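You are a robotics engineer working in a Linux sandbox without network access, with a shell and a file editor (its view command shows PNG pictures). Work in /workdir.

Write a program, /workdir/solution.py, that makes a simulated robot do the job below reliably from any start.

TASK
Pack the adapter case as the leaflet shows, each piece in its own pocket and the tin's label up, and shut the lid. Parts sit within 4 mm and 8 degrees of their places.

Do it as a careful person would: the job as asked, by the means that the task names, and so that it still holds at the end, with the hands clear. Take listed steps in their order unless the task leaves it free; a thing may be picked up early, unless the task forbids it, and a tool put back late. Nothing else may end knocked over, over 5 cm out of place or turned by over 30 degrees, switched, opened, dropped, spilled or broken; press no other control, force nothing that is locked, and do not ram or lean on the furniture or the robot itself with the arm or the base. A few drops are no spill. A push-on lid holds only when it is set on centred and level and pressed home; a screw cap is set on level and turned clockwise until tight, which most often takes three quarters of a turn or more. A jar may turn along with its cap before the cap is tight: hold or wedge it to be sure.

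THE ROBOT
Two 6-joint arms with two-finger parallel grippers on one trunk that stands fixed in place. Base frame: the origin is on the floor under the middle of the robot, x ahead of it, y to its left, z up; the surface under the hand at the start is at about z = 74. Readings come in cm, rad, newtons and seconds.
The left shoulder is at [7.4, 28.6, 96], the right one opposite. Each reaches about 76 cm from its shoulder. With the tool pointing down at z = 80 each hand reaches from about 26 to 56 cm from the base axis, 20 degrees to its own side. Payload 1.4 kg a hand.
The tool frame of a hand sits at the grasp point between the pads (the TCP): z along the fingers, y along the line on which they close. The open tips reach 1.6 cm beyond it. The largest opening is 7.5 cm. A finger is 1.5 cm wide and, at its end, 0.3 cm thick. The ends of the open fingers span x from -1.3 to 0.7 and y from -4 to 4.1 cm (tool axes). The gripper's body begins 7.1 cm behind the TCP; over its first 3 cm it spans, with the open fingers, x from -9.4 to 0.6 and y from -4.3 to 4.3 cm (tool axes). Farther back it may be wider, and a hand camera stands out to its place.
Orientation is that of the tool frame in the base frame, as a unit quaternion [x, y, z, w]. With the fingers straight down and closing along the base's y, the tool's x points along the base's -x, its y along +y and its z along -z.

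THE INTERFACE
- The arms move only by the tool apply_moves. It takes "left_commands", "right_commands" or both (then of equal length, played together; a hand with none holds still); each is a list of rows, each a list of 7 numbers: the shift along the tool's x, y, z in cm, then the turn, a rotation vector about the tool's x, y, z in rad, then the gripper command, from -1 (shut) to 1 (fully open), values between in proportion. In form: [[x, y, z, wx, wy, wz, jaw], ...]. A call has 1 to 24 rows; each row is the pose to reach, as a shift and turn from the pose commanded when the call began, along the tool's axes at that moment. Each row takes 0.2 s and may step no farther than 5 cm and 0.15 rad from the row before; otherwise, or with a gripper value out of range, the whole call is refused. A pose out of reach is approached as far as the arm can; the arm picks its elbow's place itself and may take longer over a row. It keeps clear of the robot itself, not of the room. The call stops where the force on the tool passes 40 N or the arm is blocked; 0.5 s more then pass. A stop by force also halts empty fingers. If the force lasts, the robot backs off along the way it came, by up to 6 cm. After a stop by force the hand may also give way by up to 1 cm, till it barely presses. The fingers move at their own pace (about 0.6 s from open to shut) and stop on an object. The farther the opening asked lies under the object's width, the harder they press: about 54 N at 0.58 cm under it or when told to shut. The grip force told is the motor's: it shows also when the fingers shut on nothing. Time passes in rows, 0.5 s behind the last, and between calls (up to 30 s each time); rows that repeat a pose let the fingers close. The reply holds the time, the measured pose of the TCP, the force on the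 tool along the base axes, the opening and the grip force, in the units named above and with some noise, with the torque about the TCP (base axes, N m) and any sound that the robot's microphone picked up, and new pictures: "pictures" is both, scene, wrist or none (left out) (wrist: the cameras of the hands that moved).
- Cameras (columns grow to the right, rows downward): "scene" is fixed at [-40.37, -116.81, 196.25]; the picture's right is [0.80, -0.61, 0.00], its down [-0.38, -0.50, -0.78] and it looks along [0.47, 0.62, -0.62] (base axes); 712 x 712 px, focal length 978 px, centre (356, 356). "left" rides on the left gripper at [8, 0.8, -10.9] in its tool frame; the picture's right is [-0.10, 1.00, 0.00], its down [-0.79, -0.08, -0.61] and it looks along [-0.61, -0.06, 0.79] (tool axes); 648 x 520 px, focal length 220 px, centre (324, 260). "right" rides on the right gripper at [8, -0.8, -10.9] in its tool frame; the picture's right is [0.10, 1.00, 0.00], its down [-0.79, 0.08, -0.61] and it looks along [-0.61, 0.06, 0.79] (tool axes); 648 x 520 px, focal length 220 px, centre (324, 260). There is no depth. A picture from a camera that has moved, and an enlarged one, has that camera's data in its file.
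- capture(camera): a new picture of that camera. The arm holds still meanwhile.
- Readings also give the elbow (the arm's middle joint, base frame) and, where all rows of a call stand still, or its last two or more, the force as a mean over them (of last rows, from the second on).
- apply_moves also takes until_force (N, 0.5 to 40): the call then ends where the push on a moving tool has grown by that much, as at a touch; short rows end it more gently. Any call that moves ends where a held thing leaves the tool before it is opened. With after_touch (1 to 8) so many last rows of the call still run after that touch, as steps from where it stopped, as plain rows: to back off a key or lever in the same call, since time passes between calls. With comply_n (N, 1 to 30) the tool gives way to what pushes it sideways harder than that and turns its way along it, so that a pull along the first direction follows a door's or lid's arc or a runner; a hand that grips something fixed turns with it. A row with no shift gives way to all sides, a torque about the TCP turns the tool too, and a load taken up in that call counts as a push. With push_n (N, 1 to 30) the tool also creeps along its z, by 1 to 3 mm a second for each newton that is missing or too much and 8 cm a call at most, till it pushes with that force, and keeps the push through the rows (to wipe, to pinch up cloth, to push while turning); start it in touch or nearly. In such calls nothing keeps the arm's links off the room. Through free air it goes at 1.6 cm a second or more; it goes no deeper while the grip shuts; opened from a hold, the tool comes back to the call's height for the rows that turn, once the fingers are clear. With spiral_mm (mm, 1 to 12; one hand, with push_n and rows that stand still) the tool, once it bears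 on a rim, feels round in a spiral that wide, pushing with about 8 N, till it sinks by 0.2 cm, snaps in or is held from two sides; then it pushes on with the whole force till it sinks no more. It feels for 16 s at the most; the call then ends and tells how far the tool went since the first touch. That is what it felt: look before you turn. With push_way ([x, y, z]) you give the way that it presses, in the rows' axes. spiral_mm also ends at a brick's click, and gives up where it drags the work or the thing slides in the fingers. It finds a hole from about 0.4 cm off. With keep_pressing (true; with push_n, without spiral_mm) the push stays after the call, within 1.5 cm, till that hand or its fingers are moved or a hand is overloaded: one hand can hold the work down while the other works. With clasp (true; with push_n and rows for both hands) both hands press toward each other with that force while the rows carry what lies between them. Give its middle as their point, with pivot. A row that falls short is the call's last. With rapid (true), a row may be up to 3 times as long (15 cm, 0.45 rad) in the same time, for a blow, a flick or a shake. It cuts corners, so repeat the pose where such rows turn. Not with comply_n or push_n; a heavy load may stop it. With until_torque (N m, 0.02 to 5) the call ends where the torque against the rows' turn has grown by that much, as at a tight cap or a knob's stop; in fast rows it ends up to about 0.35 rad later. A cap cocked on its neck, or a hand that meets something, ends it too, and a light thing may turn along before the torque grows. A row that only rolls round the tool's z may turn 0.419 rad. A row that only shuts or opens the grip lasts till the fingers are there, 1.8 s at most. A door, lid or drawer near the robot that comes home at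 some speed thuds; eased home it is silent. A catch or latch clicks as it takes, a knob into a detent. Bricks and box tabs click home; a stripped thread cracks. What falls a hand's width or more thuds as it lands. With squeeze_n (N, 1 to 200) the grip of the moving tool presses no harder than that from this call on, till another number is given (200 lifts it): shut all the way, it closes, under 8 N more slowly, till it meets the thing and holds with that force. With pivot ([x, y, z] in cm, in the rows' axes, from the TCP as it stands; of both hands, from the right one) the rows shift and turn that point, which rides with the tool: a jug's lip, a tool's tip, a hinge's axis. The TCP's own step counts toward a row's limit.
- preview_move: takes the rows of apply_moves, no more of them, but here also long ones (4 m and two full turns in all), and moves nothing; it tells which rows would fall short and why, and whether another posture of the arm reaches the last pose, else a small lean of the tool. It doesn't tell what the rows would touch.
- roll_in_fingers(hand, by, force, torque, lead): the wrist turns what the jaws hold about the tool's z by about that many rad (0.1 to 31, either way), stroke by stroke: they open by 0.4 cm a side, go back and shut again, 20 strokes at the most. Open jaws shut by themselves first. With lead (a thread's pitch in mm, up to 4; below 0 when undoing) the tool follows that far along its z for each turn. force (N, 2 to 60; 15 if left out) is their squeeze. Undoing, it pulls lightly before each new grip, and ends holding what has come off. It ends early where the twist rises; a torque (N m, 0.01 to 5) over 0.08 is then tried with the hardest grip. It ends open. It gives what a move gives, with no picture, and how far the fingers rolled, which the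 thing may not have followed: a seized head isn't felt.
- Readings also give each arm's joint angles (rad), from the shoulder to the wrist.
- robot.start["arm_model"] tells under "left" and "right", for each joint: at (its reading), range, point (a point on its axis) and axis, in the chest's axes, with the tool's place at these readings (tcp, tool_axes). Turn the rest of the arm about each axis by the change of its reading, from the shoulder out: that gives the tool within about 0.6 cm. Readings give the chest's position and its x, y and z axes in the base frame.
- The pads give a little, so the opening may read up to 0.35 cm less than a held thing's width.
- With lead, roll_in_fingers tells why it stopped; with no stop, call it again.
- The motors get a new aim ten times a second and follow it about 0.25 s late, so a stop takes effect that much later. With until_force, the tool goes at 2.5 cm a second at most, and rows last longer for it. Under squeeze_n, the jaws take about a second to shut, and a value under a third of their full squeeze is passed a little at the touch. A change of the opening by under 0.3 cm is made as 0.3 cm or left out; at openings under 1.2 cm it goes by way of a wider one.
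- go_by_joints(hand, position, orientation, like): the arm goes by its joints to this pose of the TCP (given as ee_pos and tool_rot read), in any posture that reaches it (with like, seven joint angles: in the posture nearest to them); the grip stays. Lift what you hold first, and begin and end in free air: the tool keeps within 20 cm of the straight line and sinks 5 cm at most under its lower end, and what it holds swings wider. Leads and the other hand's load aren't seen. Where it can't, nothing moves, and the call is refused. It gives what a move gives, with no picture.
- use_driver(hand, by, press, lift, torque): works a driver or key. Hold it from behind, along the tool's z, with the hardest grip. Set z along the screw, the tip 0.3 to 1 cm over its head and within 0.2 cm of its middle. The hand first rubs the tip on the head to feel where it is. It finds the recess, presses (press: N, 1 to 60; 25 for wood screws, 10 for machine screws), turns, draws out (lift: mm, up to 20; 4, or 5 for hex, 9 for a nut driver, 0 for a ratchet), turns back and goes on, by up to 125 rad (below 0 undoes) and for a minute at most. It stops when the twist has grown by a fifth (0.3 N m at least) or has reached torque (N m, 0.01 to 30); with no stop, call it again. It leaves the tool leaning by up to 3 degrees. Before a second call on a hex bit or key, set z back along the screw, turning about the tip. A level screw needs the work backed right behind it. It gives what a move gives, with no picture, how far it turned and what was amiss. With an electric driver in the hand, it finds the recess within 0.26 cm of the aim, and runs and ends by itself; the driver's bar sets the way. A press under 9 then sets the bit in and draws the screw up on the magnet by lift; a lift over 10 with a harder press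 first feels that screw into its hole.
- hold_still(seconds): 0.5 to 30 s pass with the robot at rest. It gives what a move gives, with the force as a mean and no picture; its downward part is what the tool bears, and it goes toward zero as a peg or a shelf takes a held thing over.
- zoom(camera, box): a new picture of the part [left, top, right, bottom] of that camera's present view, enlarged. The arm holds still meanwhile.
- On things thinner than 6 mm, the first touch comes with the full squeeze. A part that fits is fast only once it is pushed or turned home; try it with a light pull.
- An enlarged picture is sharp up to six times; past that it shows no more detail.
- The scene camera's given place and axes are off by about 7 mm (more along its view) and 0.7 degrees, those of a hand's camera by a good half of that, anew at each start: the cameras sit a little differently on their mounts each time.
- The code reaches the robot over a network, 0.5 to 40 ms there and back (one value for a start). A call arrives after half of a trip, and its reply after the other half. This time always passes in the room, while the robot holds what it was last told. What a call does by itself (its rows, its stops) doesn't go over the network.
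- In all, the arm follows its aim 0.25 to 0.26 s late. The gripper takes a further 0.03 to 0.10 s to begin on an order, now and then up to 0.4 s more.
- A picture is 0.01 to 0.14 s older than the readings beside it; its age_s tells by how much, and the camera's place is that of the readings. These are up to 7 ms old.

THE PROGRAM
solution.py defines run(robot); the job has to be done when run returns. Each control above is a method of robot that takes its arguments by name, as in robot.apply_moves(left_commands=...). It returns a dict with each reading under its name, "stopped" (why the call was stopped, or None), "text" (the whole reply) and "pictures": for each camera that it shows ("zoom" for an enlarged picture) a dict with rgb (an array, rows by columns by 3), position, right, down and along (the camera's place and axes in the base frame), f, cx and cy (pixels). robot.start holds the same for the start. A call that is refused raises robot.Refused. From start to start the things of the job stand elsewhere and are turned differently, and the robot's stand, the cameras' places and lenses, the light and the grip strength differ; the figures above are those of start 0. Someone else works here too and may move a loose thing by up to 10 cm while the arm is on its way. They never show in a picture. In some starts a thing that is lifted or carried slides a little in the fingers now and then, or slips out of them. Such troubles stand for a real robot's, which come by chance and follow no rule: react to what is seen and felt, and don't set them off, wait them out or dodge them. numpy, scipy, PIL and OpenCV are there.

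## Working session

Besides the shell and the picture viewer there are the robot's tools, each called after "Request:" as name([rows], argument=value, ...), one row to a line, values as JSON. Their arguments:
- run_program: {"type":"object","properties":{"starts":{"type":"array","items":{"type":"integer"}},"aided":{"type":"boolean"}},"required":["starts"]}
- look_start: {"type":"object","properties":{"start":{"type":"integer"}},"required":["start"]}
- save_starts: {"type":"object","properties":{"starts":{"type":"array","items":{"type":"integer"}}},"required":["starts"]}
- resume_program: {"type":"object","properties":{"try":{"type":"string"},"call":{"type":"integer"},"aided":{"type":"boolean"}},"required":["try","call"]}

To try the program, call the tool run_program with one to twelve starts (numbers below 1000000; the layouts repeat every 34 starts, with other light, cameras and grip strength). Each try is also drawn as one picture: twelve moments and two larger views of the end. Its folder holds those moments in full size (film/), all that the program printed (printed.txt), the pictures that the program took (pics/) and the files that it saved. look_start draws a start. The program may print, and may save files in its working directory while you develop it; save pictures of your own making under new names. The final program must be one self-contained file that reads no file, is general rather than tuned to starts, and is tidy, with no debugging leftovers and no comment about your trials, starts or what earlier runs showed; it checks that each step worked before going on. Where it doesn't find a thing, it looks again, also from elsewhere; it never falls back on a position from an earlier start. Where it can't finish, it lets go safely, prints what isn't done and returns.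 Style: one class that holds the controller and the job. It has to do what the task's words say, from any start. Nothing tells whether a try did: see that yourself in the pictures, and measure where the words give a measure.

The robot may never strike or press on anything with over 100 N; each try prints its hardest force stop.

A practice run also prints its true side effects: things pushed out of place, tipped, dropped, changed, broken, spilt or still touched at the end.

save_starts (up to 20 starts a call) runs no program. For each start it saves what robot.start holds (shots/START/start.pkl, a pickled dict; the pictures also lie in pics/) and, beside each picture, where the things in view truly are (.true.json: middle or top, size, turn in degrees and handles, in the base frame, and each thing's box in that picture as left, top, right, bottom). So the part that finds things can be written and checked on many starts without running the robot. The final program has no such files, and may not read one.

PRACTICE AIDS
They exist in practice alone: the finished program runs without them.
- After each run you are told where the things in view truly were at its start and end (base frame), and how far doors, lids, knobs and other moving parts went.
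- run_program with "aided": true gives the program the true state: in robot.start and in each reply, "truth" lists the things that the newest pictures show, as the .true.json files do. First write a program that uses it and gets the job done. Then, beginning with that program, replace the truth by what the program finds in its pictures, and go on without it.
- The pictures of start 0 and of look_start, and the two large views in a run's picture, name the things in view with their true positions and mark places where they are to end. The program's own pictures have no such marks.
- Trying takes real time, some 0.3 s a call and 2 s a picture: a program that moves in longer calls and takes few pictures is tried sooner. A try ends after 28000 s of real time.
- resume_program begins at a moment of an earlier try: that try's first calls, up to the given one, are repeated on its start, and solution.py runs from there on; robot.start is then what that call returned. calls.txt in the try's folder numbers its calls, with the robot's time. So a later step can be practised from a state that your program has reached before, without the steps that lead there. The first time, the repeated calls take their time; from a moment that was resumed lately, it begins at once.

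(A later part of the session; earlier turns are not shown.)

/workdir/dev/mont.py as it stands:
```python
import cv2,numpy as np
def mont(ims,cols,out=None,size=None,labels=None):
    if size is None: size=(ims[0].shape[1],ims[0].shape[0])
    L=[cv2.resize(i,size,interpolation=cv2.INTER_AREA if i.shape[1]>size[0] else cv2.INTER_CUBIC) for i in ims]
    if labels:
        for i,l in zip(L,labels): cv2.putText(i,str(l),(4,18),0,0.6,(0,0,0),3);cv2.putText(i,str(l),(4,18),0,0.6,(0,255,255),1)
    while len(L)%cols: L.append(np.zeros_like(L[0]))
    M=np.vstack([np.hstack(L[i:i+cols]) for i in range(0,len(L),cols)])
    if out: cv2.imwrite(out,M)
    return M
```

View /workdir/dev/m0.png

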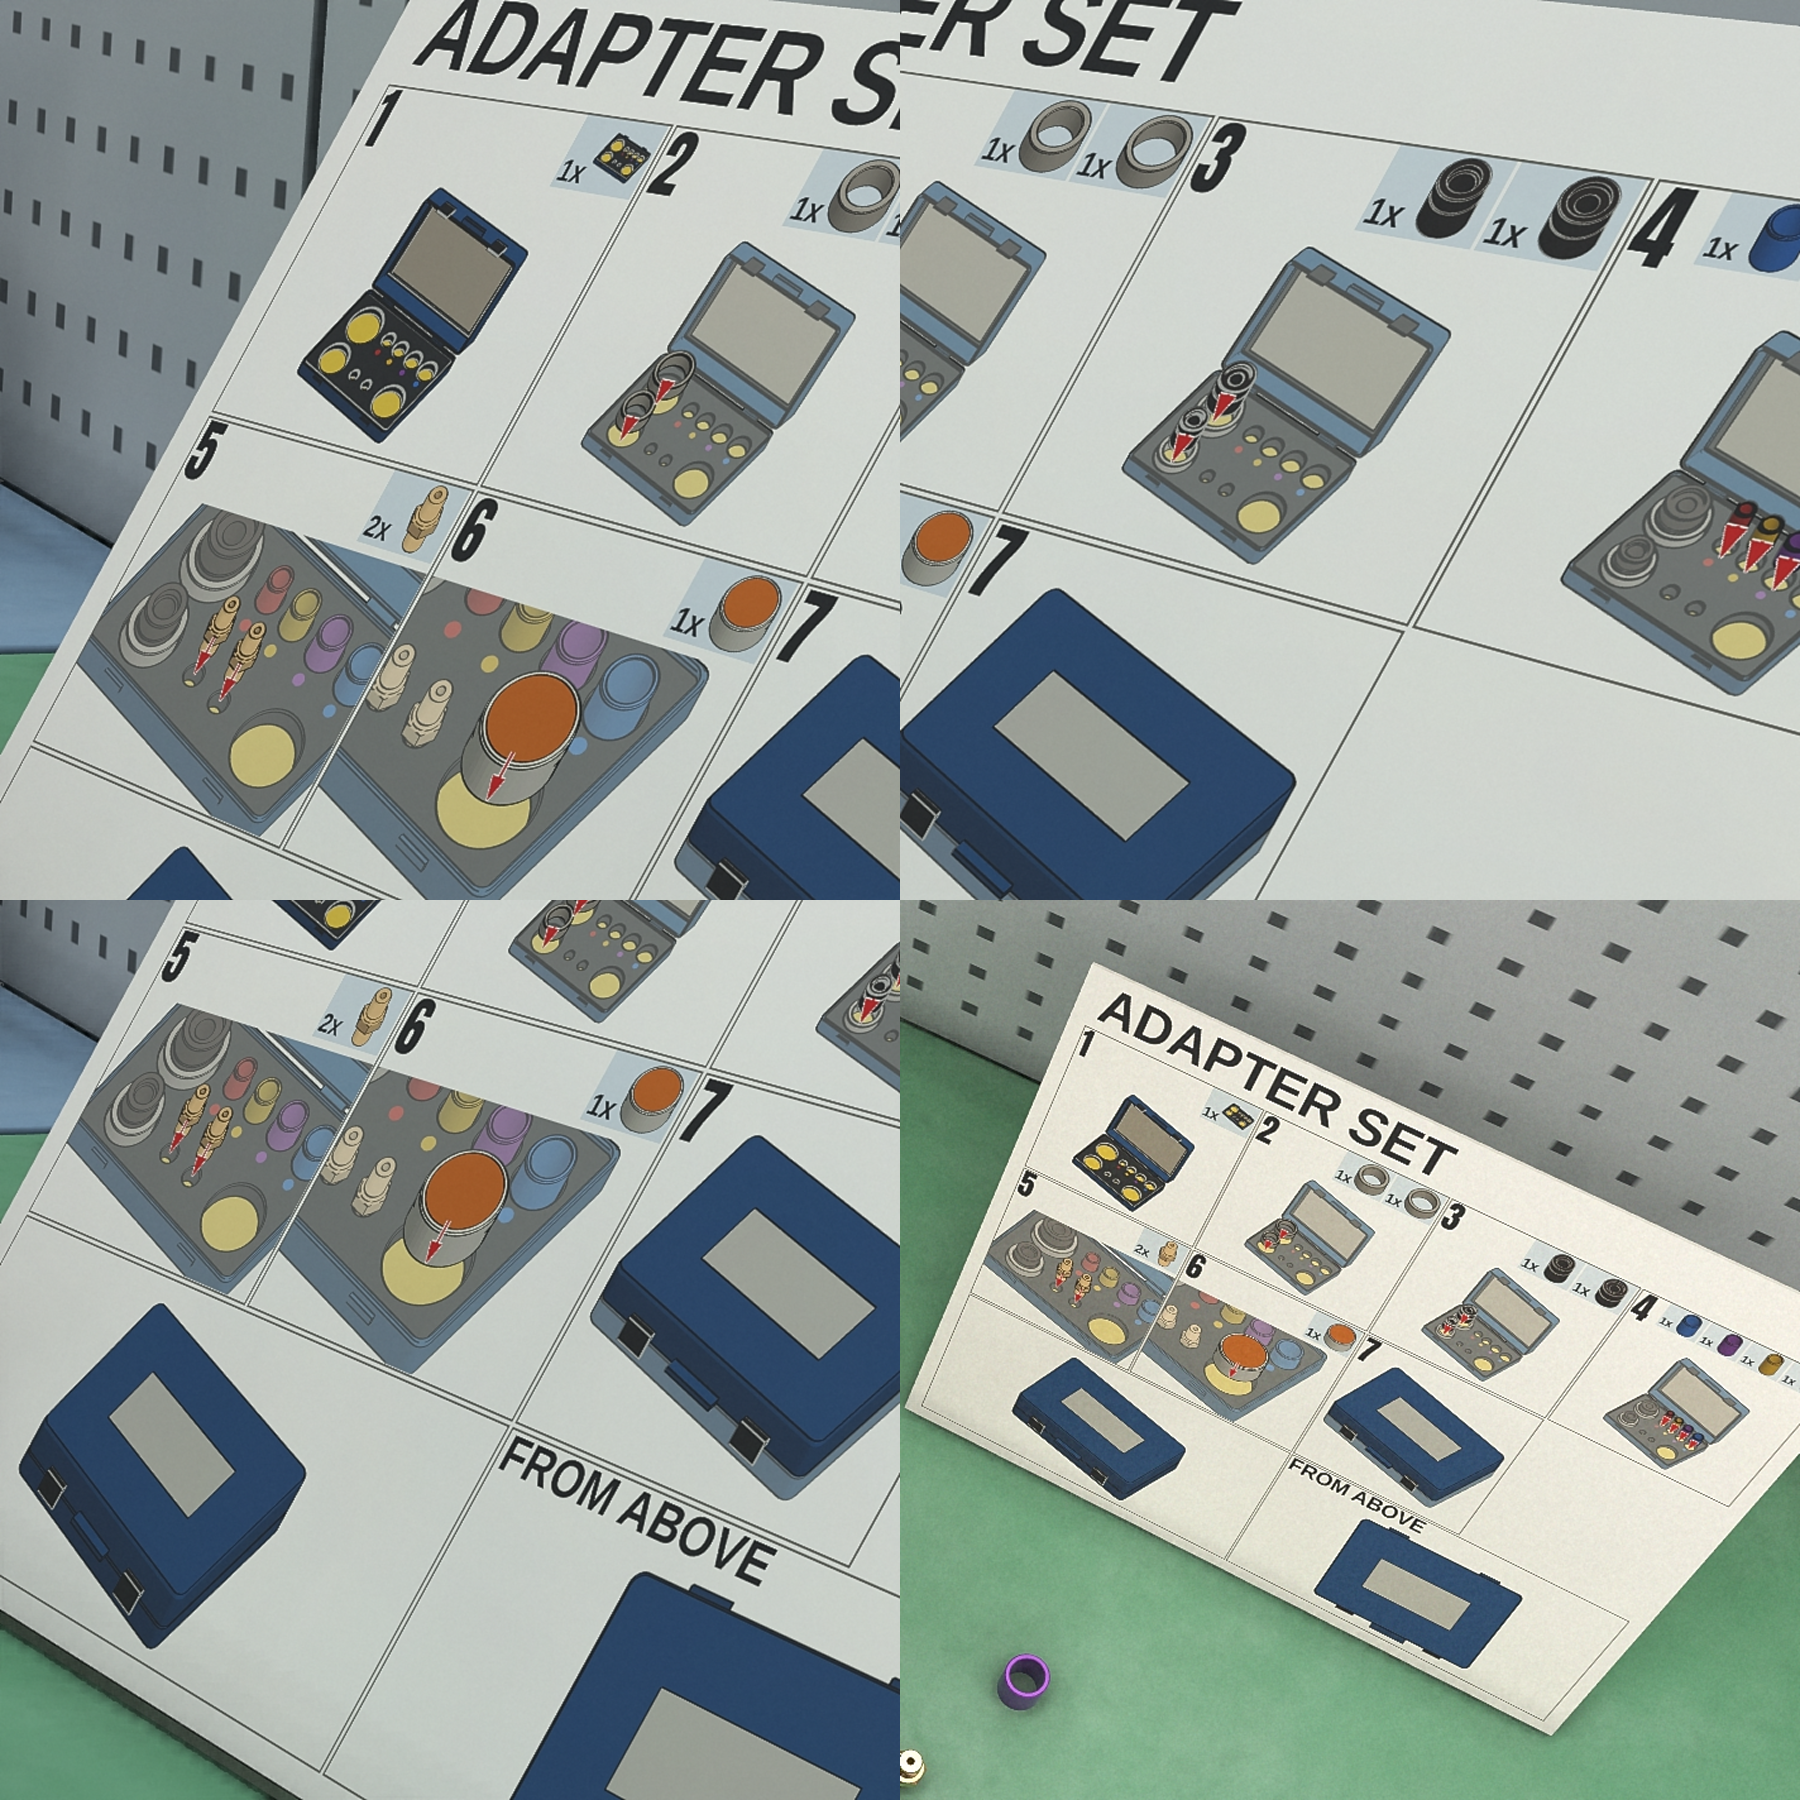

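View /workdir/dev/m1.png

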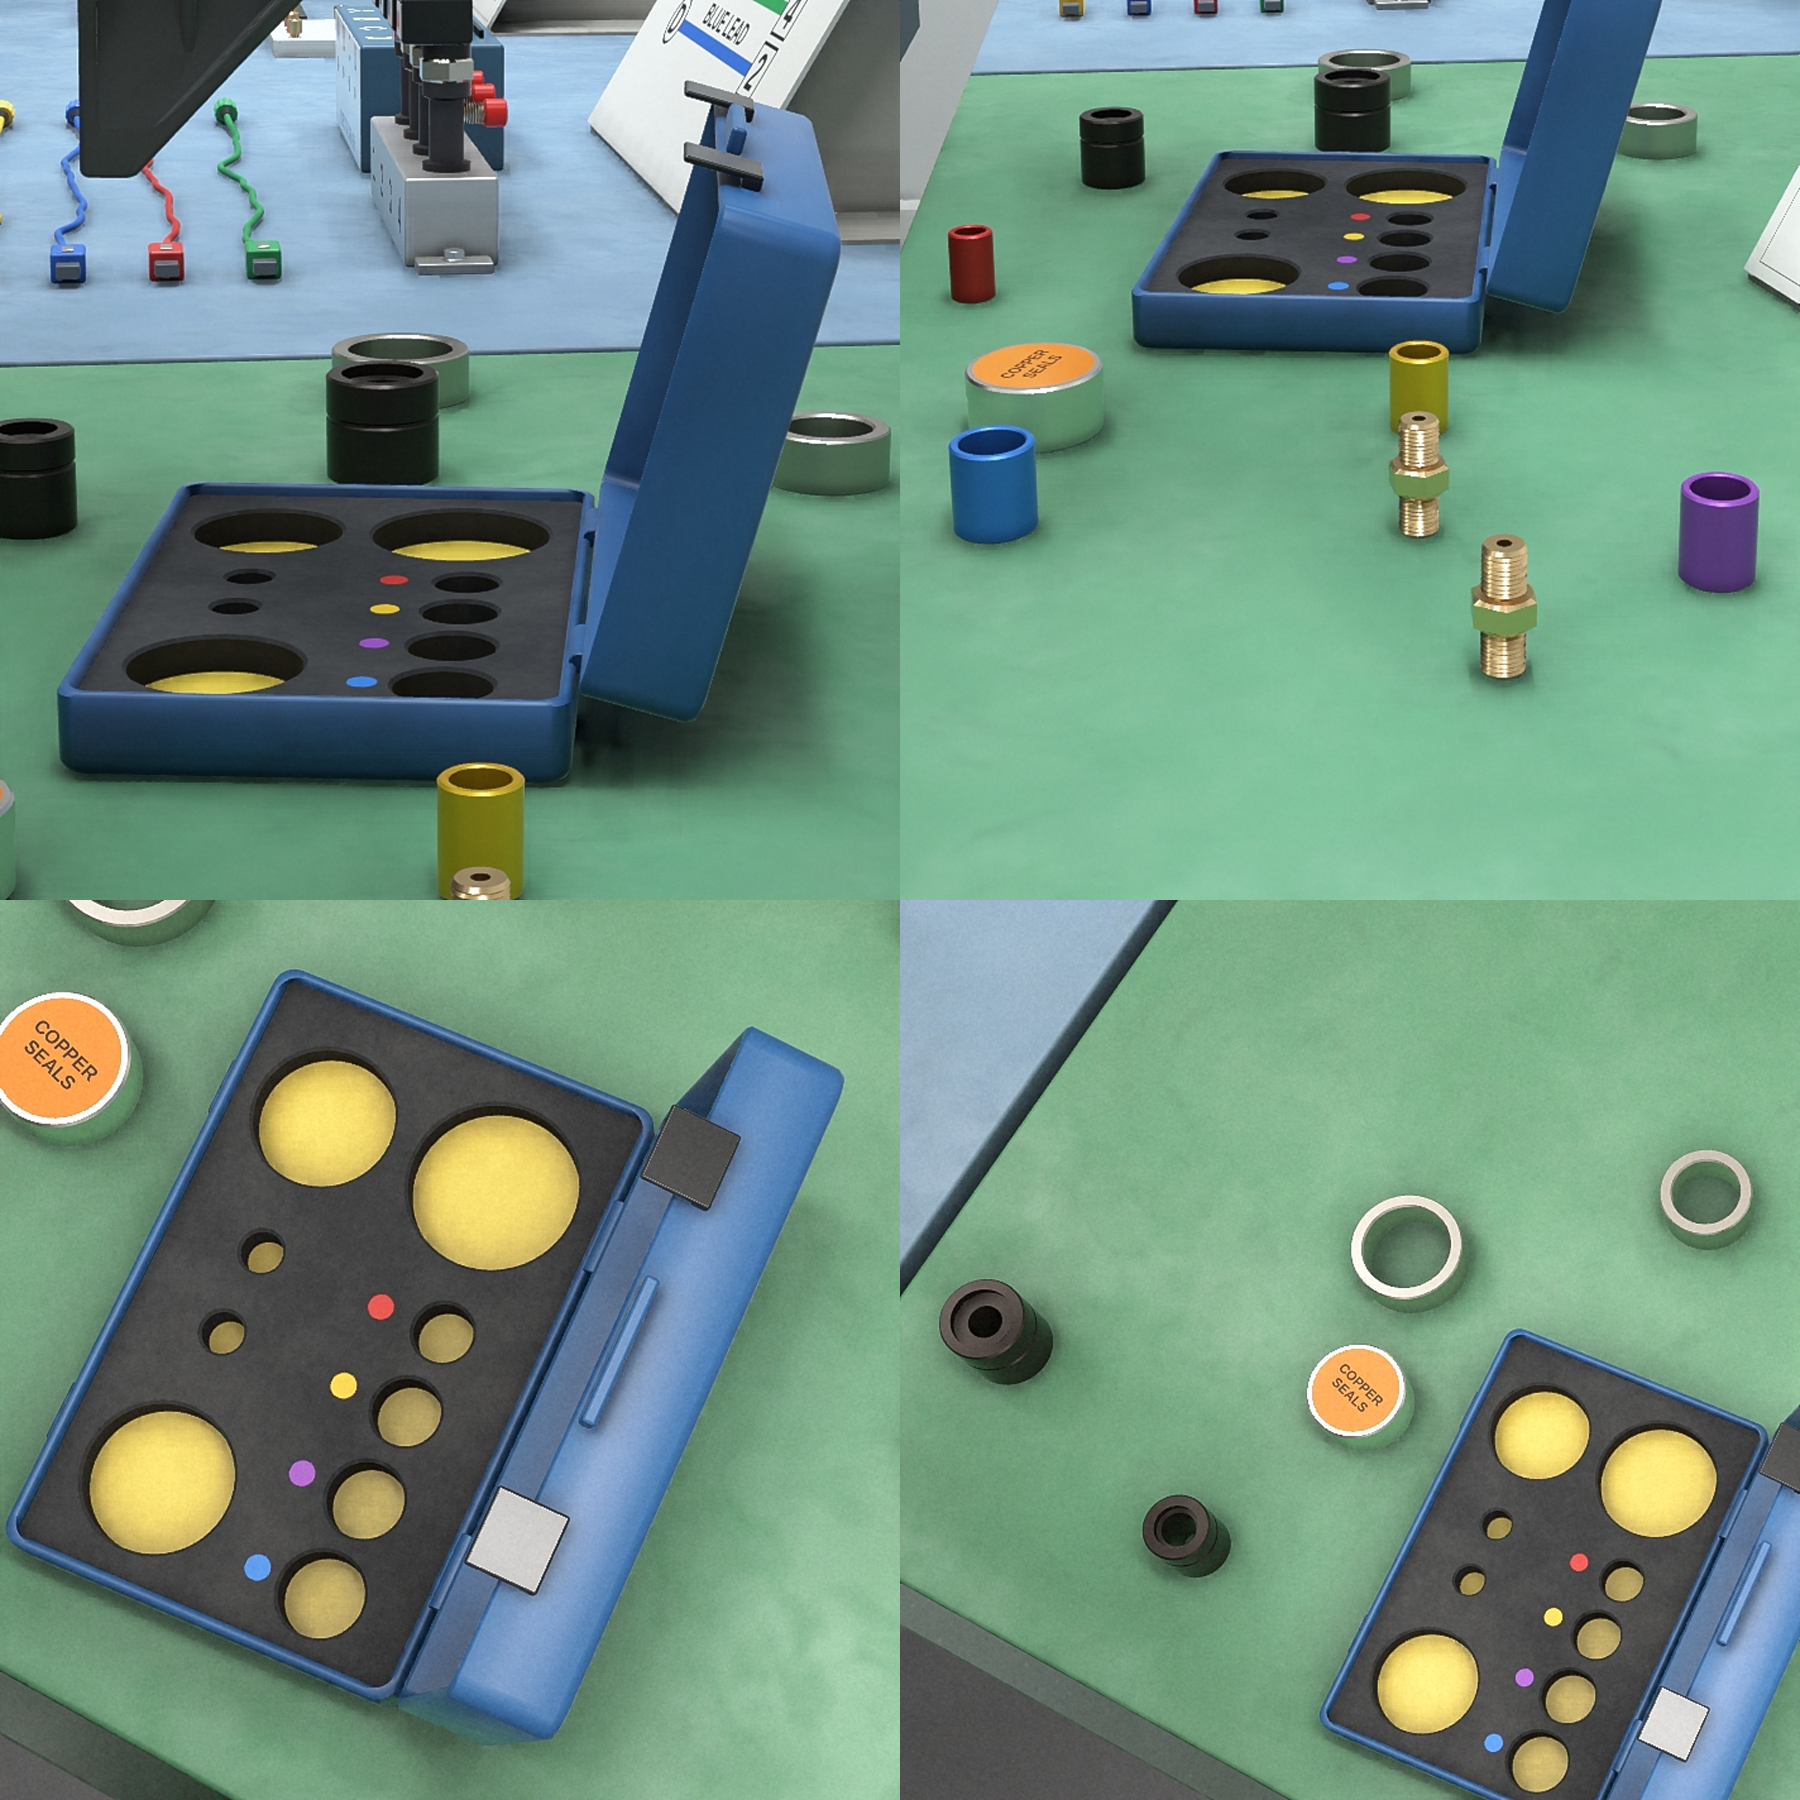

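```bash
cd /workdir; cat > solution.py <<'E'
import numpy as np, pickle
from scipy.spatial.transform import Rotation as Rot
def run(robot):
    log=[]
    S={'r':robot.start}
    def keep(tag,r):
        log.append((tag,r)); return r
    def show(tag,r,h='left'):
        print(tag, r['time_s'], r[h+'_ee_pos'], r[h+'_tool_rot'], r[h+'_force'], r[h+'_opening'], r['stopped'])
    D=Rot.from_quat([0,1,0,0])
    def go(p,R,h='left'):
        r=robot.go_by_joints(hand=h,position=list(p),orientation=list(R.as_quat()))
        show('go %s'%(p,),r,h); keep('go',r); return r
    def look(h='left'):
        r=keep('cap',robot.capture(camera=h))
        return r
    r=go([34,8,96],D); print(r['text']); print(r.keys())
    r=look(); print(r['text']); print(r.keys())
    r=keep('zoom',robot.zoom(camera='left',box=[200,80,480,305]));print(r['text'], r.keys())
    # small steps
    for ax in range(3):
        for d in [0.1,0.1,0.1,0.1,0.1,0.1,-0.1,-0.1,-0.1,-0.1,-0.1,-0.1,-0.1,-0.1,-0.1,1,-1,0.3]:
            row=[0,0,0,0,0,0,1]; row[ax]=d
            r=robot.apply_moves(left_commands=[row]); show('step %d %.1f'%(ax,d),r)
    r=robot.hold_still(seconds=2); show('hold',r)
    r=robot.hold_still(seconds=2); show('hold',r)
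    r=robot.preview_move(left_commands=[[-40,0,10,0,0,0,1]]); print(r)
    # gripper pictures
    r=go([42,-22,95],D,'right')
    r=keep('cap',robot.capture(camera='scene'))
    pickle.dump(log,open('log.pkl','wb'))
E
```

```text
(no output)
```

Request:
run_program(starts=[3])

```text
start 3: the program ran to its end; ended at 46 s after 62 calls; force stops 0; side effects: none; picture: runs/005_start3/film.png
truly, at the start (base frame, cm): adapter case middle [38.9, 10.5, 75.3], turned -101.0 degrees; large pilot ring middle [43.7, 45.3, 75.1], turned 156.0 degrees; large drive hub middle [41.8, 32.3, 76.1], turned 60.0 degrees; small pilot ring middle [59.2, 29.7, 75.1], turned -110.0 degrees; small drive hub middle [28.1, 26.6, 75.9], turned -83.0 degrees; red injector sleeve middle [22.2, 8.4, 75.6], turned 88.0 degrees; yellow injector sleeve middle [40.7, -9.2, 75.6], turned -65.0 degrees; purple injector sleeve middle [49.1, -22.8, 75.6], turned -177.0 degrees; blue injector sleeve middle [25.1, -15.8, 75.6], turned -30.0 degrees; brass adapter middle [41.1, -27.9, 76.1], turned -154.0 degrees; brass adapter middle [39.7, -18.1, 76.1], turned -85.0 degrees; seal tin middle [26.0, -7.3, 75.3], turned 63.0 degrees; adapter case lid middle [50.9, 8.2, 83.3], turned to 105.0 degrees (shut 0.0, open 105.0); leaflet middle [72.3, -11.9, 87.3], turned -77.0 degrees
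truly, at the end (base frame, cm): adapter case middle [38.9, 10.5, 75.3], turned -101.0 degrees; large pilot ring middle [43.7, 45.3, 75.1], turned 156.0 degrees; large drive hub middle [41.8, 32.3, 76.1], turned 60.0 degrees; small pilot ring middle [59.2, 29.7, 75.1], turned -110.0 degrees; small drive hub middle [28.1, 26.6, 75.9], turned -83.0 degrees; red injector sleeve middle [22.2, 8.4, 75.6], turned 88.0 degrees; yellow injector sleeve middle [40.7, -9.2, 75.6], turned -65.0 degrees; purple injector sleeve middle [49.1, -22.8, 75.6], turned -177.0 degrees; blue injector sleeve middle [25.1, -15.8, 75.6], turned -30.0 degrees; brass adapter middle [41.1, -27.9, 76.1], turned -154.0 degrees; brass adapter middle [39.7, -18.1, 76.1], turned -85.0 degrees; seal tin middle [26.0, -7.3, 75.3], turned 63.0 degrees; adapter case lid middle [50.9, 8.2, 83.3], turned to 105.0 degrees (shut 0.0, open 105.0); leaflet middle [72.3, -11.9, 87.3], turned -77.0 degrees; nozzle carton middle [45.5, -54.5, 74.9], turned -82.0 degrees; o-ring carton middle [36.5, -54.5, 74.8], turned -96.0 degrees
truly, parts that move: adapter case lid turns from 0 (shut) to 105 (open) degrees: 105 at the start, 105 to 105 on the way, 105 at the end
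-1.2] 7.49 None
step 1 -1.0 26.3 [33.77, 7.92, 96.03] [-0.001, 1.0, -0.001, 0.001] [-4.1, 2.0, -1.8] 7.49 None
step 1 0.3 27.0 [33.83, 7.97, 96.08] [-0.001, 1.0, -0.002, 0.001] [0.3, 0.2, 0.5] 7.49 None
step 2 0.1 27.7 [33.88, 7.99, 96.06] [-0.001, 1.0, -0.002, 0.002] [0.9, -1.1, 0.0] 7.49 None
step 2 0.1 28.4 [33.85, 8.02, 95.95] [-0.002, 1.0, -0.002, 0.001] [0.7, -0.2, 0.5] 7.49 None
step 2 0.1 29.1 [33.8, 7.98, 95.92] [-0.001, 1.0, -0.001, 0.001] [1.2, -1.3, 0.7] 7.49 None
step 2 0.1 29.9 [33.87, 7.96, 95.81] [-0.001, 1.0, -0.002, 0.001] [0.6, 0.4, 0.1] 7.49 None
step 2 0.1 30.6 [33.92, 7.92, 95.69] [-0.001, 1.0, -0.001, 0.001] [-0.1, -0.5, 0.5] 7.49 None
step 2 0.1 31.3 [33.9, 7.89, 95.56] [-0.001, 1.0, -0.001, 0.001] [0.6, -0.6, 0.6] 7.49 None
step 2 -0.1 32.0 [33.93, 7.91, 95.63] [-0.001, 1.0, -0.001, 0.0] [-0.5, 1.5, -0.5] 7.49 None
step 2 -0.1 32.8 [33.95, 7.9, 95.7] [-0.001, 1.0, -0.001, 0.001] [-0.8, 0.2, -0.1] 7.49 None
step 2 -0.1 33.5 [33.91, 7.95, 95.72] [-0.001, 1.0, 0.0, 0.0] [-0.9, -0.4, 0.0] 7.49 None
step 2 -0.1 34.2 [33.89, 8.04, 95.74] [-0.002, 1.0, 0.001, -0.002] [0.7, 0.8, -1.4] 7.49 None
step 2 -0.1 34.9 [33.91, 7.94, 95.87] [-0.001, 1.0, 0.0, -0.001] [-1.0, 0.2, -0.8] 7.49 None
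step 2 -0.1 35.6 [33.91, 7.94, 95.87] [-0.001, 1.0, 0.0, -0.001] [-0.4, 1.6, -0.4] 7.49 None
step 2 -0.1 36.4 [33.95, 8.0, 96.06] [-0.001, 1.0, 0.0, 0.0] [-0.3, 0.8, -0.4] 7.49 None
step 2 -0.1 37.1 [33.92, 7.99, 96.15] [-0.001, 1.0, 0.0, -0.001] [-2.3, 1.4, -1.2] 7.49 None
step 2 -0.1 37.8 [34.03, 7.99, 96.38] [-0.002, 1.0, -0.001, 0.001] [1.8, -2.4, 1.1] 7.49 None
step 2 1.0 38.5 [33.93, 7.92, 95.36] [0.0, 1.0, -0.001, 0.0] [2.7, -1.8, 2.0] 7.49 None
step 2 -1.0 39.3 [33.91, 7.97, 96.29] [0.0, 1.0, 0.0, -0.001] [-2.5, 1.6, -0.9] 7.49 None
step 2 0.3 40.0 [33.95, 7.92, 96.07] [0.0, 1.0, -0.001, 0.0] [0.7, -1.0, 0.3] 7.49 None
hold 42.5 [33.94, 7.93, 96.07] [0.0, 1.0, -0.001, 0.0] [0.4, -0.4, 0.5] 7.49 None
hold 45.0 [33.94, 7.93, 96.06] [0.0, 1.0, -0.001, 0.0] [-0.3, 0.7, 0.6] 7.49 None
{'stopped': None, 'text': 'left hand would fall short: row 1 (row 1: joint 4 at its end (1 is at the shoulder); short by 31.2 cm and 0.0 rad; no clear posture reaches the last pose from here)', 'left hand would fall short': 'row 1 (row 1: joint 4 at its end (1 is at the shoulder); short by 31.2 cm and 0.0 rad; no clear posture reaches the last pose from here)', 'pictures': {}}
go [42, -22, 95] 46.0 [42.08, -22.17, 95.09] [0.004, 1.0, 0.0, 0.005] [-4.9, -0.8, -1.2] 7.49 None
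```

```bash
cd /workdir; ls runs/005_start3 runs/005_start3/pics; head -c 6500 runs/005_start3/printed.txt | grep -v '^right_\|^chest'; head -5 runs/005_start3/calls.txt; cd dev;  python3 -c "
from mont import *
import glob
a=sorted(glob.glob('../runs/005_start3/pics/*.png'));print(a)
mont([cv2.imread(f) for f in a[3:5]],2,'m0.png',(900,722))
"
```

```text
runs/005_start3:
calls.txt
film
film.png
log.pkl
pics
printed.txt
solution.py

runs/005_start3/pics:
000_left.json
000_left.png
000_right.json
000_right.png
000_scene.json
000_scene.png
002_left.json
002_left.png
003_zoom.json
003_zoom.png
070_scene.json
070_scene.png
go [34, 8, 96] 0.9 [33.88, 8.11, 95.92] [0.0, 1.0, 0.001, -0.001] [-1.8, 1.9, -1.7] 7.49 None
time_s: 0.9
left_ee_pos: [33.88, 8.11, 95.92]
left_tool_rot: [0.0, 1.0, 0.001, -0.001]
left_force: [-1.8, 1.9, -1.7]
left_ft_torque: [-0.01, 0.08, -0.04]
left_opening: 7.49
left_grasp_force: 0.0
left_joint angles: [0.595, 0.466, 0.0, 1.332, 1.347, 1.571, 0.595]
left_elbow: [17.48, 22.2, 119.61]
dict_keys(['stopped', 'text', 'time_s', 'left_ee_pos', 'left_tool_rot', 'left_force', 'left_ft_torque', 'left_opening', 'left_grasp_force', 'left_joint angles', 'left_elbow', 'right_ee_pos', 'right_tool_rot', 'right_force', 'right_ft_torque', 'right_opening', 'right_grasp_force', 'right_joint angles', 'right_elbow', 'chest position', 'chest axes', 'pictures'])
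taken
dict_keys(['stopped', 'text', 'taken', 'pictures'])
2.31 times; it has an f, cx and cy of its own dict_keys(['stopped', 'text', '2.31 times; it has an f, cx and cy of its own', 'pictures'])
step 0 0.1 1.7 [33.86, 8.06, 95.93] [-0.001, 1.0, 0.0, -0.001] [-0.1, 0.1, 0.4] 7.49 None
step 0 0.1 2.4 [33.76, 7.89, 95.93] [0.0, 1.0, 0.0, -0.001] [0.0, 0.6, -0.4] 7.49 None
step 0 0.1 3.2 [33.69, 7.95, 95.85] [0.0, 1.0, 0.001, -0.002] [0.2, 0.5, 0.6] 7.49 None
step 0 0.1 3.9 [33.64, 7.98, 95.82] [0.0, 1.0, 0.001, -0.003] [0.7, -0.9, 0.7] 7.49 None
step 0 0.1 4.6 [33.52, 7.99, 95.85] [0.0, 1.0, 0.001, -0.003] [3.1, -2.7, 1.8] 7.49 None
step 0 0.1 5.3 [33.43, 8.01, 95.92] [0.0, 1.0, 0.001, -0.003] [1.5, -0.2, -0.4] 7.49 None
step 0 -0.1 6.0 [33.43, 8.0, 95.89] [0.0, 1.0, 0.001, -0.003] [-3.1, 3.0, -1.6] 7.49 None
step 0 -0.1 6.8 [33.55, 8.0, 95.99] [-0.001, 1.0, 0.0, -0.001] [-0.8, 0.5, -0.8] 7.49 None
step 0 -0.1 7.5 [33.67, 8.03, 96.06] [-0.001, 1.0, -0.001, 0.0] [-0.9, 0.8, -0.3] 7.49 None
step 0 -0.1 8.2 [33.67, 8.03, 96.06] [-0.001, 1.0, -0.001, 0.0] [-1.1, 0.8, -0.8] 7.49 None
step 0 -0.1 8.9 [33.77, 7.94, 96.0] [-0.001, 1.0, -0.001, 0.001] [-2.0, 1.1, 0.3] 7.49 None
step 0 -0.1 9.7 [33.92, 7.98, 96.1] [0.0, 1.0, -0.001, 0.001] [-1.0, 1.2, -1.7] 7.49 None
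step 0 -0.1 10.4 [34.02, 7.93, 96.08] [-0.001, 1.0, -0.002, 0.001] [-0.8, 0.4, 0.5] 7.49 None
step 0 -0.1 11.1 [34.1, 7.86, 96.03] [-0.001, 1.0, -0.001, 0.001] [-1.2, 1.5, -0.1] 7.49 None
step 0 -0.1 11.8 [34.24, 7.95, 96.02] [-0.001, 1.0, -0.001, 0.001] [-0.9, 0.8, -1.5] 7.49 None
step 0 1.0 12.6 [33.35, 8.07, 95.81] [-0.001, 1.0, 0.001, -0.003] [2.2, -0.9, 0.2] 7.49 None
step 0 -1.0 13.3 [34.07, 7.89, 96.09] [0.0, 1.0, -0.002, 0.002] [-2.4, 0.2, -0.5] 7.49 None
step 0 0.3 14.0 [33.86, 7.9, 95.96] [0.001, 1.0, 0.0, -0.001] [1.5, -0.7, 0.4] 7.49 None
step 1 0.1 14.7 [33.87, 8.01, 95.85] [0.0, 1.0, 0.001, -0.002] [0.5, -0.4, 0.7] 7.49 None
step 1 0.1 15.4 [33.89, 8.05, 95.91] [0.0, 1.0, 0.0, -0.002] [1.1, -1.0, 0.3] 7.49 None
step 1 0.1 16.2 [33.88, 8.1, 95.87] [0.0, 1.0, 0.001, -0.002] [0.8, -1.2, 0.9] 7.49 None
step 1 0.1 16.9 [33.93, 8.23, 95.93] [0.0, 1.0, 0.001, -0.002] [0.9, -1.1, -0.5] 7.49 None
step 1 0.1 17.6 [33.97, 8.34, 95.84] [-0.001, 1.0, 0.001, -0.002] [0.7, -1.5, 0.4] 7.49 None
step 1 0.1 18.3 [33.97, 8.49, 95.84] [-0.001, 1.0, 0.001, -0.002] [2.3, -3.0, -0.2] 7.49 None
step 1 -0.1 19.1 [33.91, 8.45, 95.84] [0.0, 1.0, 0.002, -0.002] [-0.6, -0.3, -0.1] 7.49 None
step 1 -0.1 19.8 [33.91, 8.45, 95.84] [0.0, 1.0, 0.001, -0.002] [0.8, -0.5, -0.2] 7.49 None
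step 1 -0.1 20.5 [33.92, 8.38, 95.91] [0.0, 1.0, 0.001, -0.002] [0.2, -0.1, -0.2] 7.49 None
step 1 -0.1 21.2 [33.92, 8.38, 95.91] [0.0, 1.0, 0.001, -0.002] [-0.3, 0.3, -0.3] 7.49 None
step 1 -0.1 21.9 [33.95, 8.25, 96.01] [0.0, 1.0, -0.001, 0.0] [-0.9, 0.8, 0.1] 7.49 None
step 1 -0.1 22.7 [33.94, 8.23, 96.02] [-0.001, 1.0, -0.001, 0.0] [-0.5, 1.0, 0.1] 7.49 None
step 1 -0.1 23.4 [33.99, 7.99, 96.11] [-0.001, 1.0, -0.001, 0.001] [-2.4, 0.9, -0.6] 7.49 None
step 1 -0.1 24.1 [33.95, 7.87, 96.01] [0.0, 1.0, -0.001, 0.0] [-0.7, 1.1, -0.3] 7.49 None
step 1 -0.1 24.8 [33.86, 7.74, 96.04] [0.0, 1.0, -0.001, 0.001] [-0.5, 1.1, 0.6] 7.49 None
step 1 1.0 25.5 [33.8, 8.58, 95.8] [0.0, 1.0, 0.002, -0.003] [0.9, -0.1, -1.2] 7.49 None
step 1 -1.0 26.3 [33.77, 7.92, 96.03] [-0.001, 1.0, -0.001, 0.001] [-4.1, 2.0, -1.8] 7.49 None
step 1 0.3 27.0 [33.83, 7.97, 96.08] [-0.001, 1.0, -0.002, 0.001] [0.3, 0.2, 0.5] 7.49 None
step 2 0.1 27.7 [33.88, 7.99, 96.06] [-0.001, 1.0, -0.002, 0.002] [0.9, -1.1, 0.0] 7.49 None
step 2 0.1 28.4 [33.85, 8.02, 95.95] [-0.002, 1.0, -0.002, 0.001] [0.7, -0.2, 0.5] 7.49 None
step 2 0.1 29.1 [33.8, 7.98, 95.92] [-0.001, 1.0, -0.001, 0.001] [1.2, -1.3, 0.7] 7.49 None
step 2 0.1 29.9 [33.87, 7.96, 95.81] [-0.001, 1.0, -0.002, 0.001] [0.6, 0.4, 0.1] 7.49 None
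step 2 0.1 30.6 [33.92, 7.92, 95.69] [-0.001, 1.0, -0.001, 0.001] [-0.1, -0.5, 0.5] 7.49 None
step 2 0.1 31.3 [33.9, 7.89, 95.56] [-0.001, 1.0, -0.001, 0.001] [0.6, -0.6, 0.6] 7.49 None
step 2 -0.1 32.0 [33.93, 7.91, 95.63] [-0.001, 1.0, -0.001, 0.0] [-0.5, 1.5, -0.5] 7.49 None
step 2 -0.1 32.8 [33.95, 7.9, 95.7] [-0.001, 1.0, -0.001, 0.001] [-0.8, 0.2, -0.1] 7.49 None
step 2 -0.1 33.5 [33.91, 7.95, 95.72] [-0.001, 1.0, 0.0, 0.0] [-0.9, -0.4, 0.0] 7.49 None
step 2 -0.1 34.2 [33.89, 8.04, 95.74] [-0.002, 1.0, 0.001, -0.002] [0.7, 0.8, -1.4] 7.49 None
step 2 -0.1 34.9 [33.91, 7.94, 95.87] [-0.001, 1.0, 0.0, -0.001] [-1.0, 0.2, -0.8] 7.49 None
step 2 -0.1 35.6 [33.91, 7.94, 95.87] [-0.001, 1.0, 0.0, -0.001] [-0.4, 1.6, -0.4] 7.49 None
step 2 -0.1 36.4 [33.95, 8.0, 96.06] [-0.001, 1.0, 0.0, 0.0] [-0.3, 0.8, -0.4] 7.49 None
step 2 -0.1 37.1 [33.92, 7.99, 96.15] [-0.001, 1.0, 0.0, -0.001] [-2.3, 1.4, -1.2] 7.49 None
step 2 -0.1 37.8 [34.03, 7.99, 96.38] [-0.002, 1.0, -0.001, 0.001] [1.8, -2.4, 1.1] 7.49 None
step 2 1.0 38.5 [33.93, 7.92, 95.36] [0.0, 1.0, -0.001, 0.0] [2.7, -1.8, 2.0] 7.49 None
step 2 -1.0 39.3 [33.91, 7.97, 96.29] [0.0, 1.0, 0.0, -0.001] [-2.5, 1.6, -0.9] 7.49 None
step 2 0.3 40.0 [33.95, 7.92, 96.07] [0.0, 1.0, -0.001, 0.0] [0.7, -1.0, 0.3] 7.49 None
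hold 42.5 [33.94, 7.93, 96.07] [0.0, 1.0, -0.001, 0.0] [0.4, -0.4, 0.5] 7.49 None
hold 45.0 [33.94, 7.93, 96.06] [0.0, 1.0, -0.001, 0.0] [-0.3, 0.7, 0.6] 7.49 None
{'stopped': None, 'text': 'left hand would fall short: r
1 0.9 s go_by_joints
2 1.0 s capture
3 1.0 s zoom
4 1.7 s apply_moves
5 2.4 s apply_moves
['../runs/005_start3/pics/000_left.png', '../runs/005_start3/pics/000_right.png', '../runs/005_start3/pics/000_scene.png', '../runs/005_start3/pics/002_left.png', '../runs/005_start3/pics/003_zoom.png', '../runs/005_start3/pics/070_scene.png']
```

View /workdir/dev/m0.png

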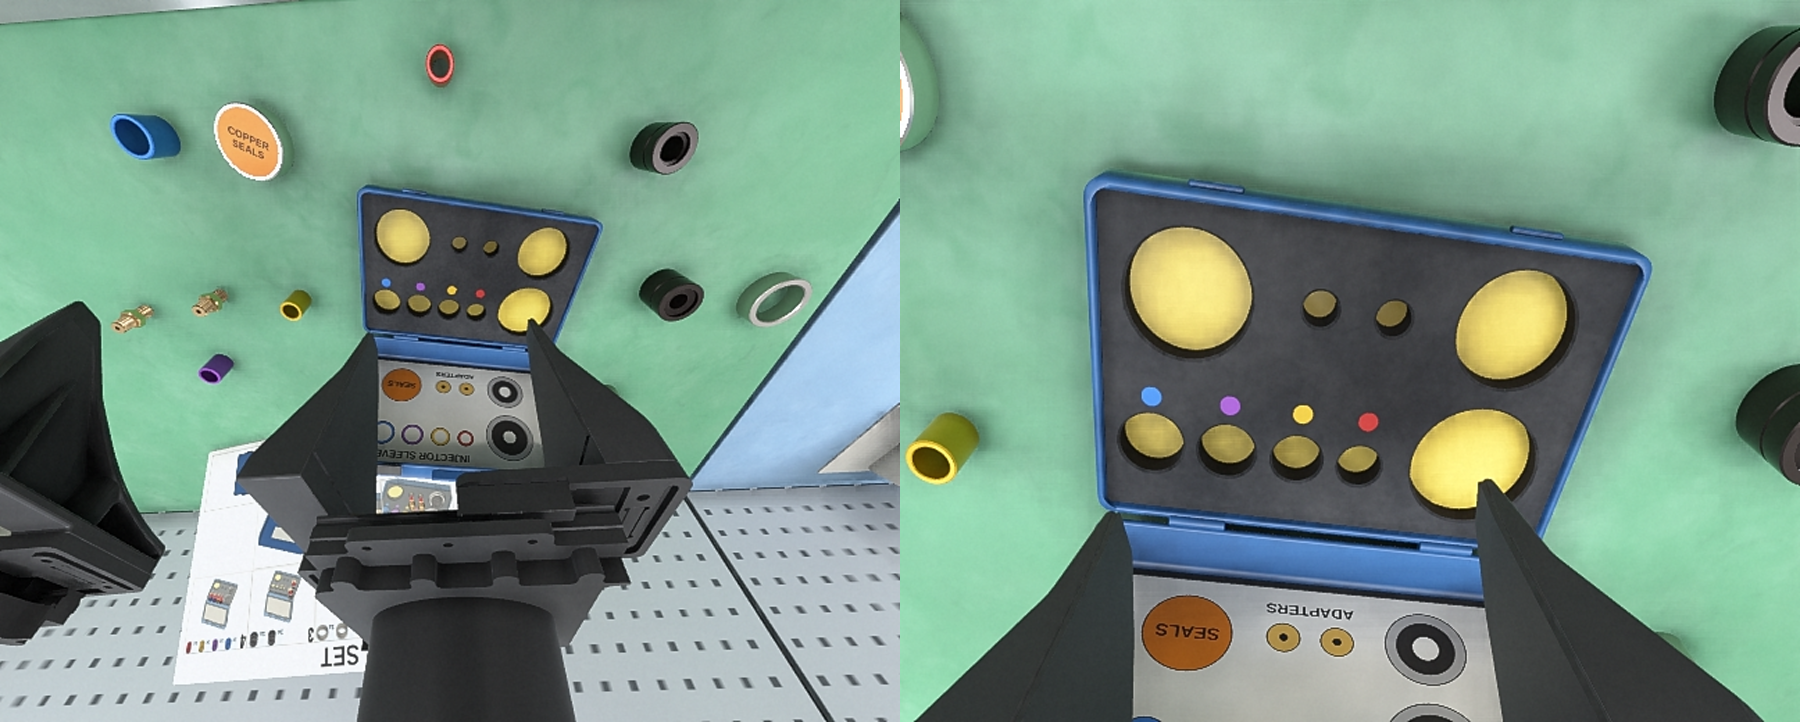

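```bash
cd /workdir; cat > solution.py <<'E'
import numpy as np, pickle
from scipy.spatial.transform import Rotation as Rot
def run(robot):
    log=[]
    def keep(tag,r):
        log.append((tag,r)); return r
    D=Rot.from_quat([0,1,0,0])
    def go(p,R,h='left'):
        r=robot.go_by_joints(hand=h,position=list(p),orientation=list(R.as_quat()))
        keep('go',r); return r
    sc=robot.start['pictures']['scene']
    def shot(p,w=100):
        d=np.array(p)-sc['position']; z=d@sc['along']
        u=sc['f']*(d@sc['right'])/z+356; v=sc['f']*(d@sc['down'])/z+356
        keep('zoom',robot.zoom(camera='scene',box=[max(0,int(u-w)),max(0,int(v-w)),int(u+w),int(v+w)]))
    go([30,40,96],D)
    for yaw in (0,-90,90):
        R=Rot.from_euler('z',yaw,degrees=True)*D
        go([42,-20,86],R,'right')
        shot([42,-20,98],190)
        keep('mv',robot.apply_moves(right_commands=[[0,0,0,0,0,0,-1]]))
        shot([42,-20,92],110)
        keep('mv',robot.apply_moves(right_commands=[[0,0,0,0,0,0,1]]))
    go([42,-20,95],D,'right')
    for j in (1,0.5,0,-0.5,-1):
        keep('mv',robot.apply_moves(right_commands=[[0,0,0,0,0,0,j]]))
        keep('zoom',robot.zoom(camera='right',box=[224,170,424,330]))
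    pickle.dump(log,open('log.pkl','wb'))
E
```

```text
(no output)
```

Request:
run_program(starts=[3])

```text
start 3: the program ran to its end; ended at 18 s after 27 calls; force stops 0; side effects: none; picture: runs/006_start3/film.png
truly, at the start (base frame, cm): adapter case middle [38.9, 10.5, 75.3], turned -101.0 degrees; large pilot ring middle [43.7, 45.3, 75.1], turned 156.0 degrees; large drive hub middle [41.8, 32.3, 76.1], turned 60.0 degrees; small pilot ring middle [59.2, 29.7, 75.1], turned -110.0 degrees; small drive hub middle [28.1, 26.6, 75.9], turned -83.0 degrees; red injector sleeve middle [22.2, 8.4, 75.6], turned 88.0 degrees; yellow injector sleeve middle [40.7, -9.2, 75.6], turned -65.0 degrees; purple injector sleeve middle [49.1, -22.8, 75.6], turned -177.0 degrees; blue injector sleeve middle [25.1, -15.8, 75.6], turned -30.0 degrees; brass adapter middle [41.1, -27.9, 76.1], turned -154.0 degrees; brass adapter middle [39.7, -18.1, 76.1], turned -85.0 degrees; seal tin middle [26.0, -7.3, 75.3], turned 63.0 degrees; adapter case lid middle [50.9, 8.2, 83.3], turned to 105.0 degrees (shut 0.0, open 105.0); leaflet middle [72.3, -11.9, 87.3], turned -77.0 degrees
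truly, at the end (base frame, cm): adapter case middle [38.9, 10.5, 75.3], turned -101.0 degrees; large pilot ring middle [43.7, 45.3, 75.1], turned 156.0 degrees; large drive hub middle [41.8, 32.3, 76.1], turned 60.0 degrees; small pilot ring middle [59.2, 29.7, 75.1], turned -110.0 degrees; small drive hub middle [28.1, 26.6, 75.9], turned -83.0 degrees; red injector sleeve middle [22.2, 8.4, 75.6], turned 88.0 degrees; yellow injector sleeve middle [40.7, -9.2, 75.6], turned -65.0 degrees; purple injector sleeve middle [49.1, -22.8, 75.6], turned -177.0 degrees; blue injector sleeve middle [25.1, -15.8, 75.6], turned -30.0 degrees; brass adapter middle [41.1, -27.9, 76.1], turned -154.0 degrees; brass adapter middle [39.7, -18.1, 76.1], turned -85.0 degrees; seal tin middle [26.0, -7.3, 75.3], turned 63.0 degrees; adapter case lid middle [50.9, 8.2, 83.3], turned to 105.0 degrees (shut 0.0, open 105.0); leaflet middle [72.3, -11.9, 87.3], turned -77.0 degrees; blue square plug middle [29.0, 72.3, 74.8], turned 180.0 degrees; red square plug middle [34.0, 72.3, 74.8], turned 180.0 degrees
truly, parts that move: adapter case lid turns from 0 (shut) to 105 (open) degrees: 105 at the start, 105 to 105 on the way, 105 at the end
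```

```bash
cd /workdir/dev; cat > g1.py <<'E'
import pickle,numpy as np,cv2
from mont import *
from scipy.spatial.transform import Rotation as Rot
log=pickle.load(open('../runs/006_start3/log.pkl','rb'))
ims=[];last=None
def proj(p,P):
    d=np.asarray(P)-p['position']; z=d@p['along']
    return np.stack([p['f']*(d@p['right'])/z+p['cx'],p['f']*(d@p['down'])/z+p['cy']],-1)
for tag,r in log:
    if tag!='zoom': last=r; print(r['right_ee_pos'],r['right_joint angles'],r['right_opening']);continue
    p=r['pictures']['zoom']; im=(255*(p['rgb'][...,::-1]/255.)**0.6).astype(np.uint8).copy()
    if len(ims)<6:
        R=Rot.from_quat(last['right_tool_rot']).as_matrix(); t=np.array(last['right_ee_pos'])
        ax=0 if len(ims)<2 else 1
        for a in range(-14,15,2):
            for z in range(-30,3,2):
                q=np.zeros(3);q[ax]=a;q[2]=z
                u=proj(p,t+R@q); c=(0,0,255) if a%10==0 or z%10==0 else (0,255,255)
                cv2.circle(im,tuple(np.round(u).astype(int)),2,c,-1)
    ims.append(im)
mont(ims[:6],3,'m0.png',(660,660))
mont(ims[6:],3,'m1.png',(648,520))
E
python3 g1.py
```

```text
[31.39, -11.41, 96.05] [0.557, 0.297, 0.0, 1.559, 1.278, 1.566, 0.555] 7.49
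[42.01, -20.13, 85.64] [0.239, 0.634, 0.0, 1.485, 1.026, 1.569, 0.244] 7.49
[41.94, -20.08, 85.88] [0.241, 0.628, 0.0, 1.482, 1.033, 1.571, 0.244] 0.0
[41.92, -20.09, 85.9] [0.243, 0.628, 0.0, 1.482, 1.035, 1.573, 0.241] 7.49
[41.97, -19.92, 85.87] [0.157, 0.443, 0.0, 1.772, 0.93, 1.573, 1.721] 7.49
[41.93, -19.93, 85.88] [0.157, 0.443, 0.0, 1.773, 0.932, 1.573, 1.728] 0.0
[41.9, -19.97, 85.94] [0.157, 0.442, 0.0, 1.773, 0.934, 1.573, 1.728] 7.49
[42.07, -20.03, 86.06] [0.379, 0.517, 0.0, 1.653, 0.965, 1.571, -1.192] 7.49
[41.97, -20.04, 86.04] [0.379, 0.517, 0.0, 1.653, 0.969, 1.567, -1.189] 0.0
[42.01, -20.04, 86.06] [0.38, 0.517, 0.0, 1.653, 0.967, 1.573, -1.189] 7.45
[41.94, -19.91, 94.98] [0.246, 0.576, 0.0, 1.201, 1.365, 1.573, 0.246] 7.45
[41.97, -19.94, 95.01] [0.244, 0.574, 0.0, 1.201, 1.363, 1.573, 0.244] 7.45
[41.97, -19.95, 95.0] [0.244, 0.574, 0.0, 1.203, 1.363, 1.571, 0.244] 5.66
[41.97, -19.93, 95.0] [0.244, 0.574, 0.0, 1.203, 1.363, 1.571, 0.244] 3.76
[41.97, -19.96, 95.0] [0.244, 0.574, 0.0, 1.203, 1.363, 1.571, 0.243] 1.86
[41.97, -19.94, 95.0] [0.244, 0.574, 0.0, 1.203, 1.363, 1.571, 0.243] 0.0
```

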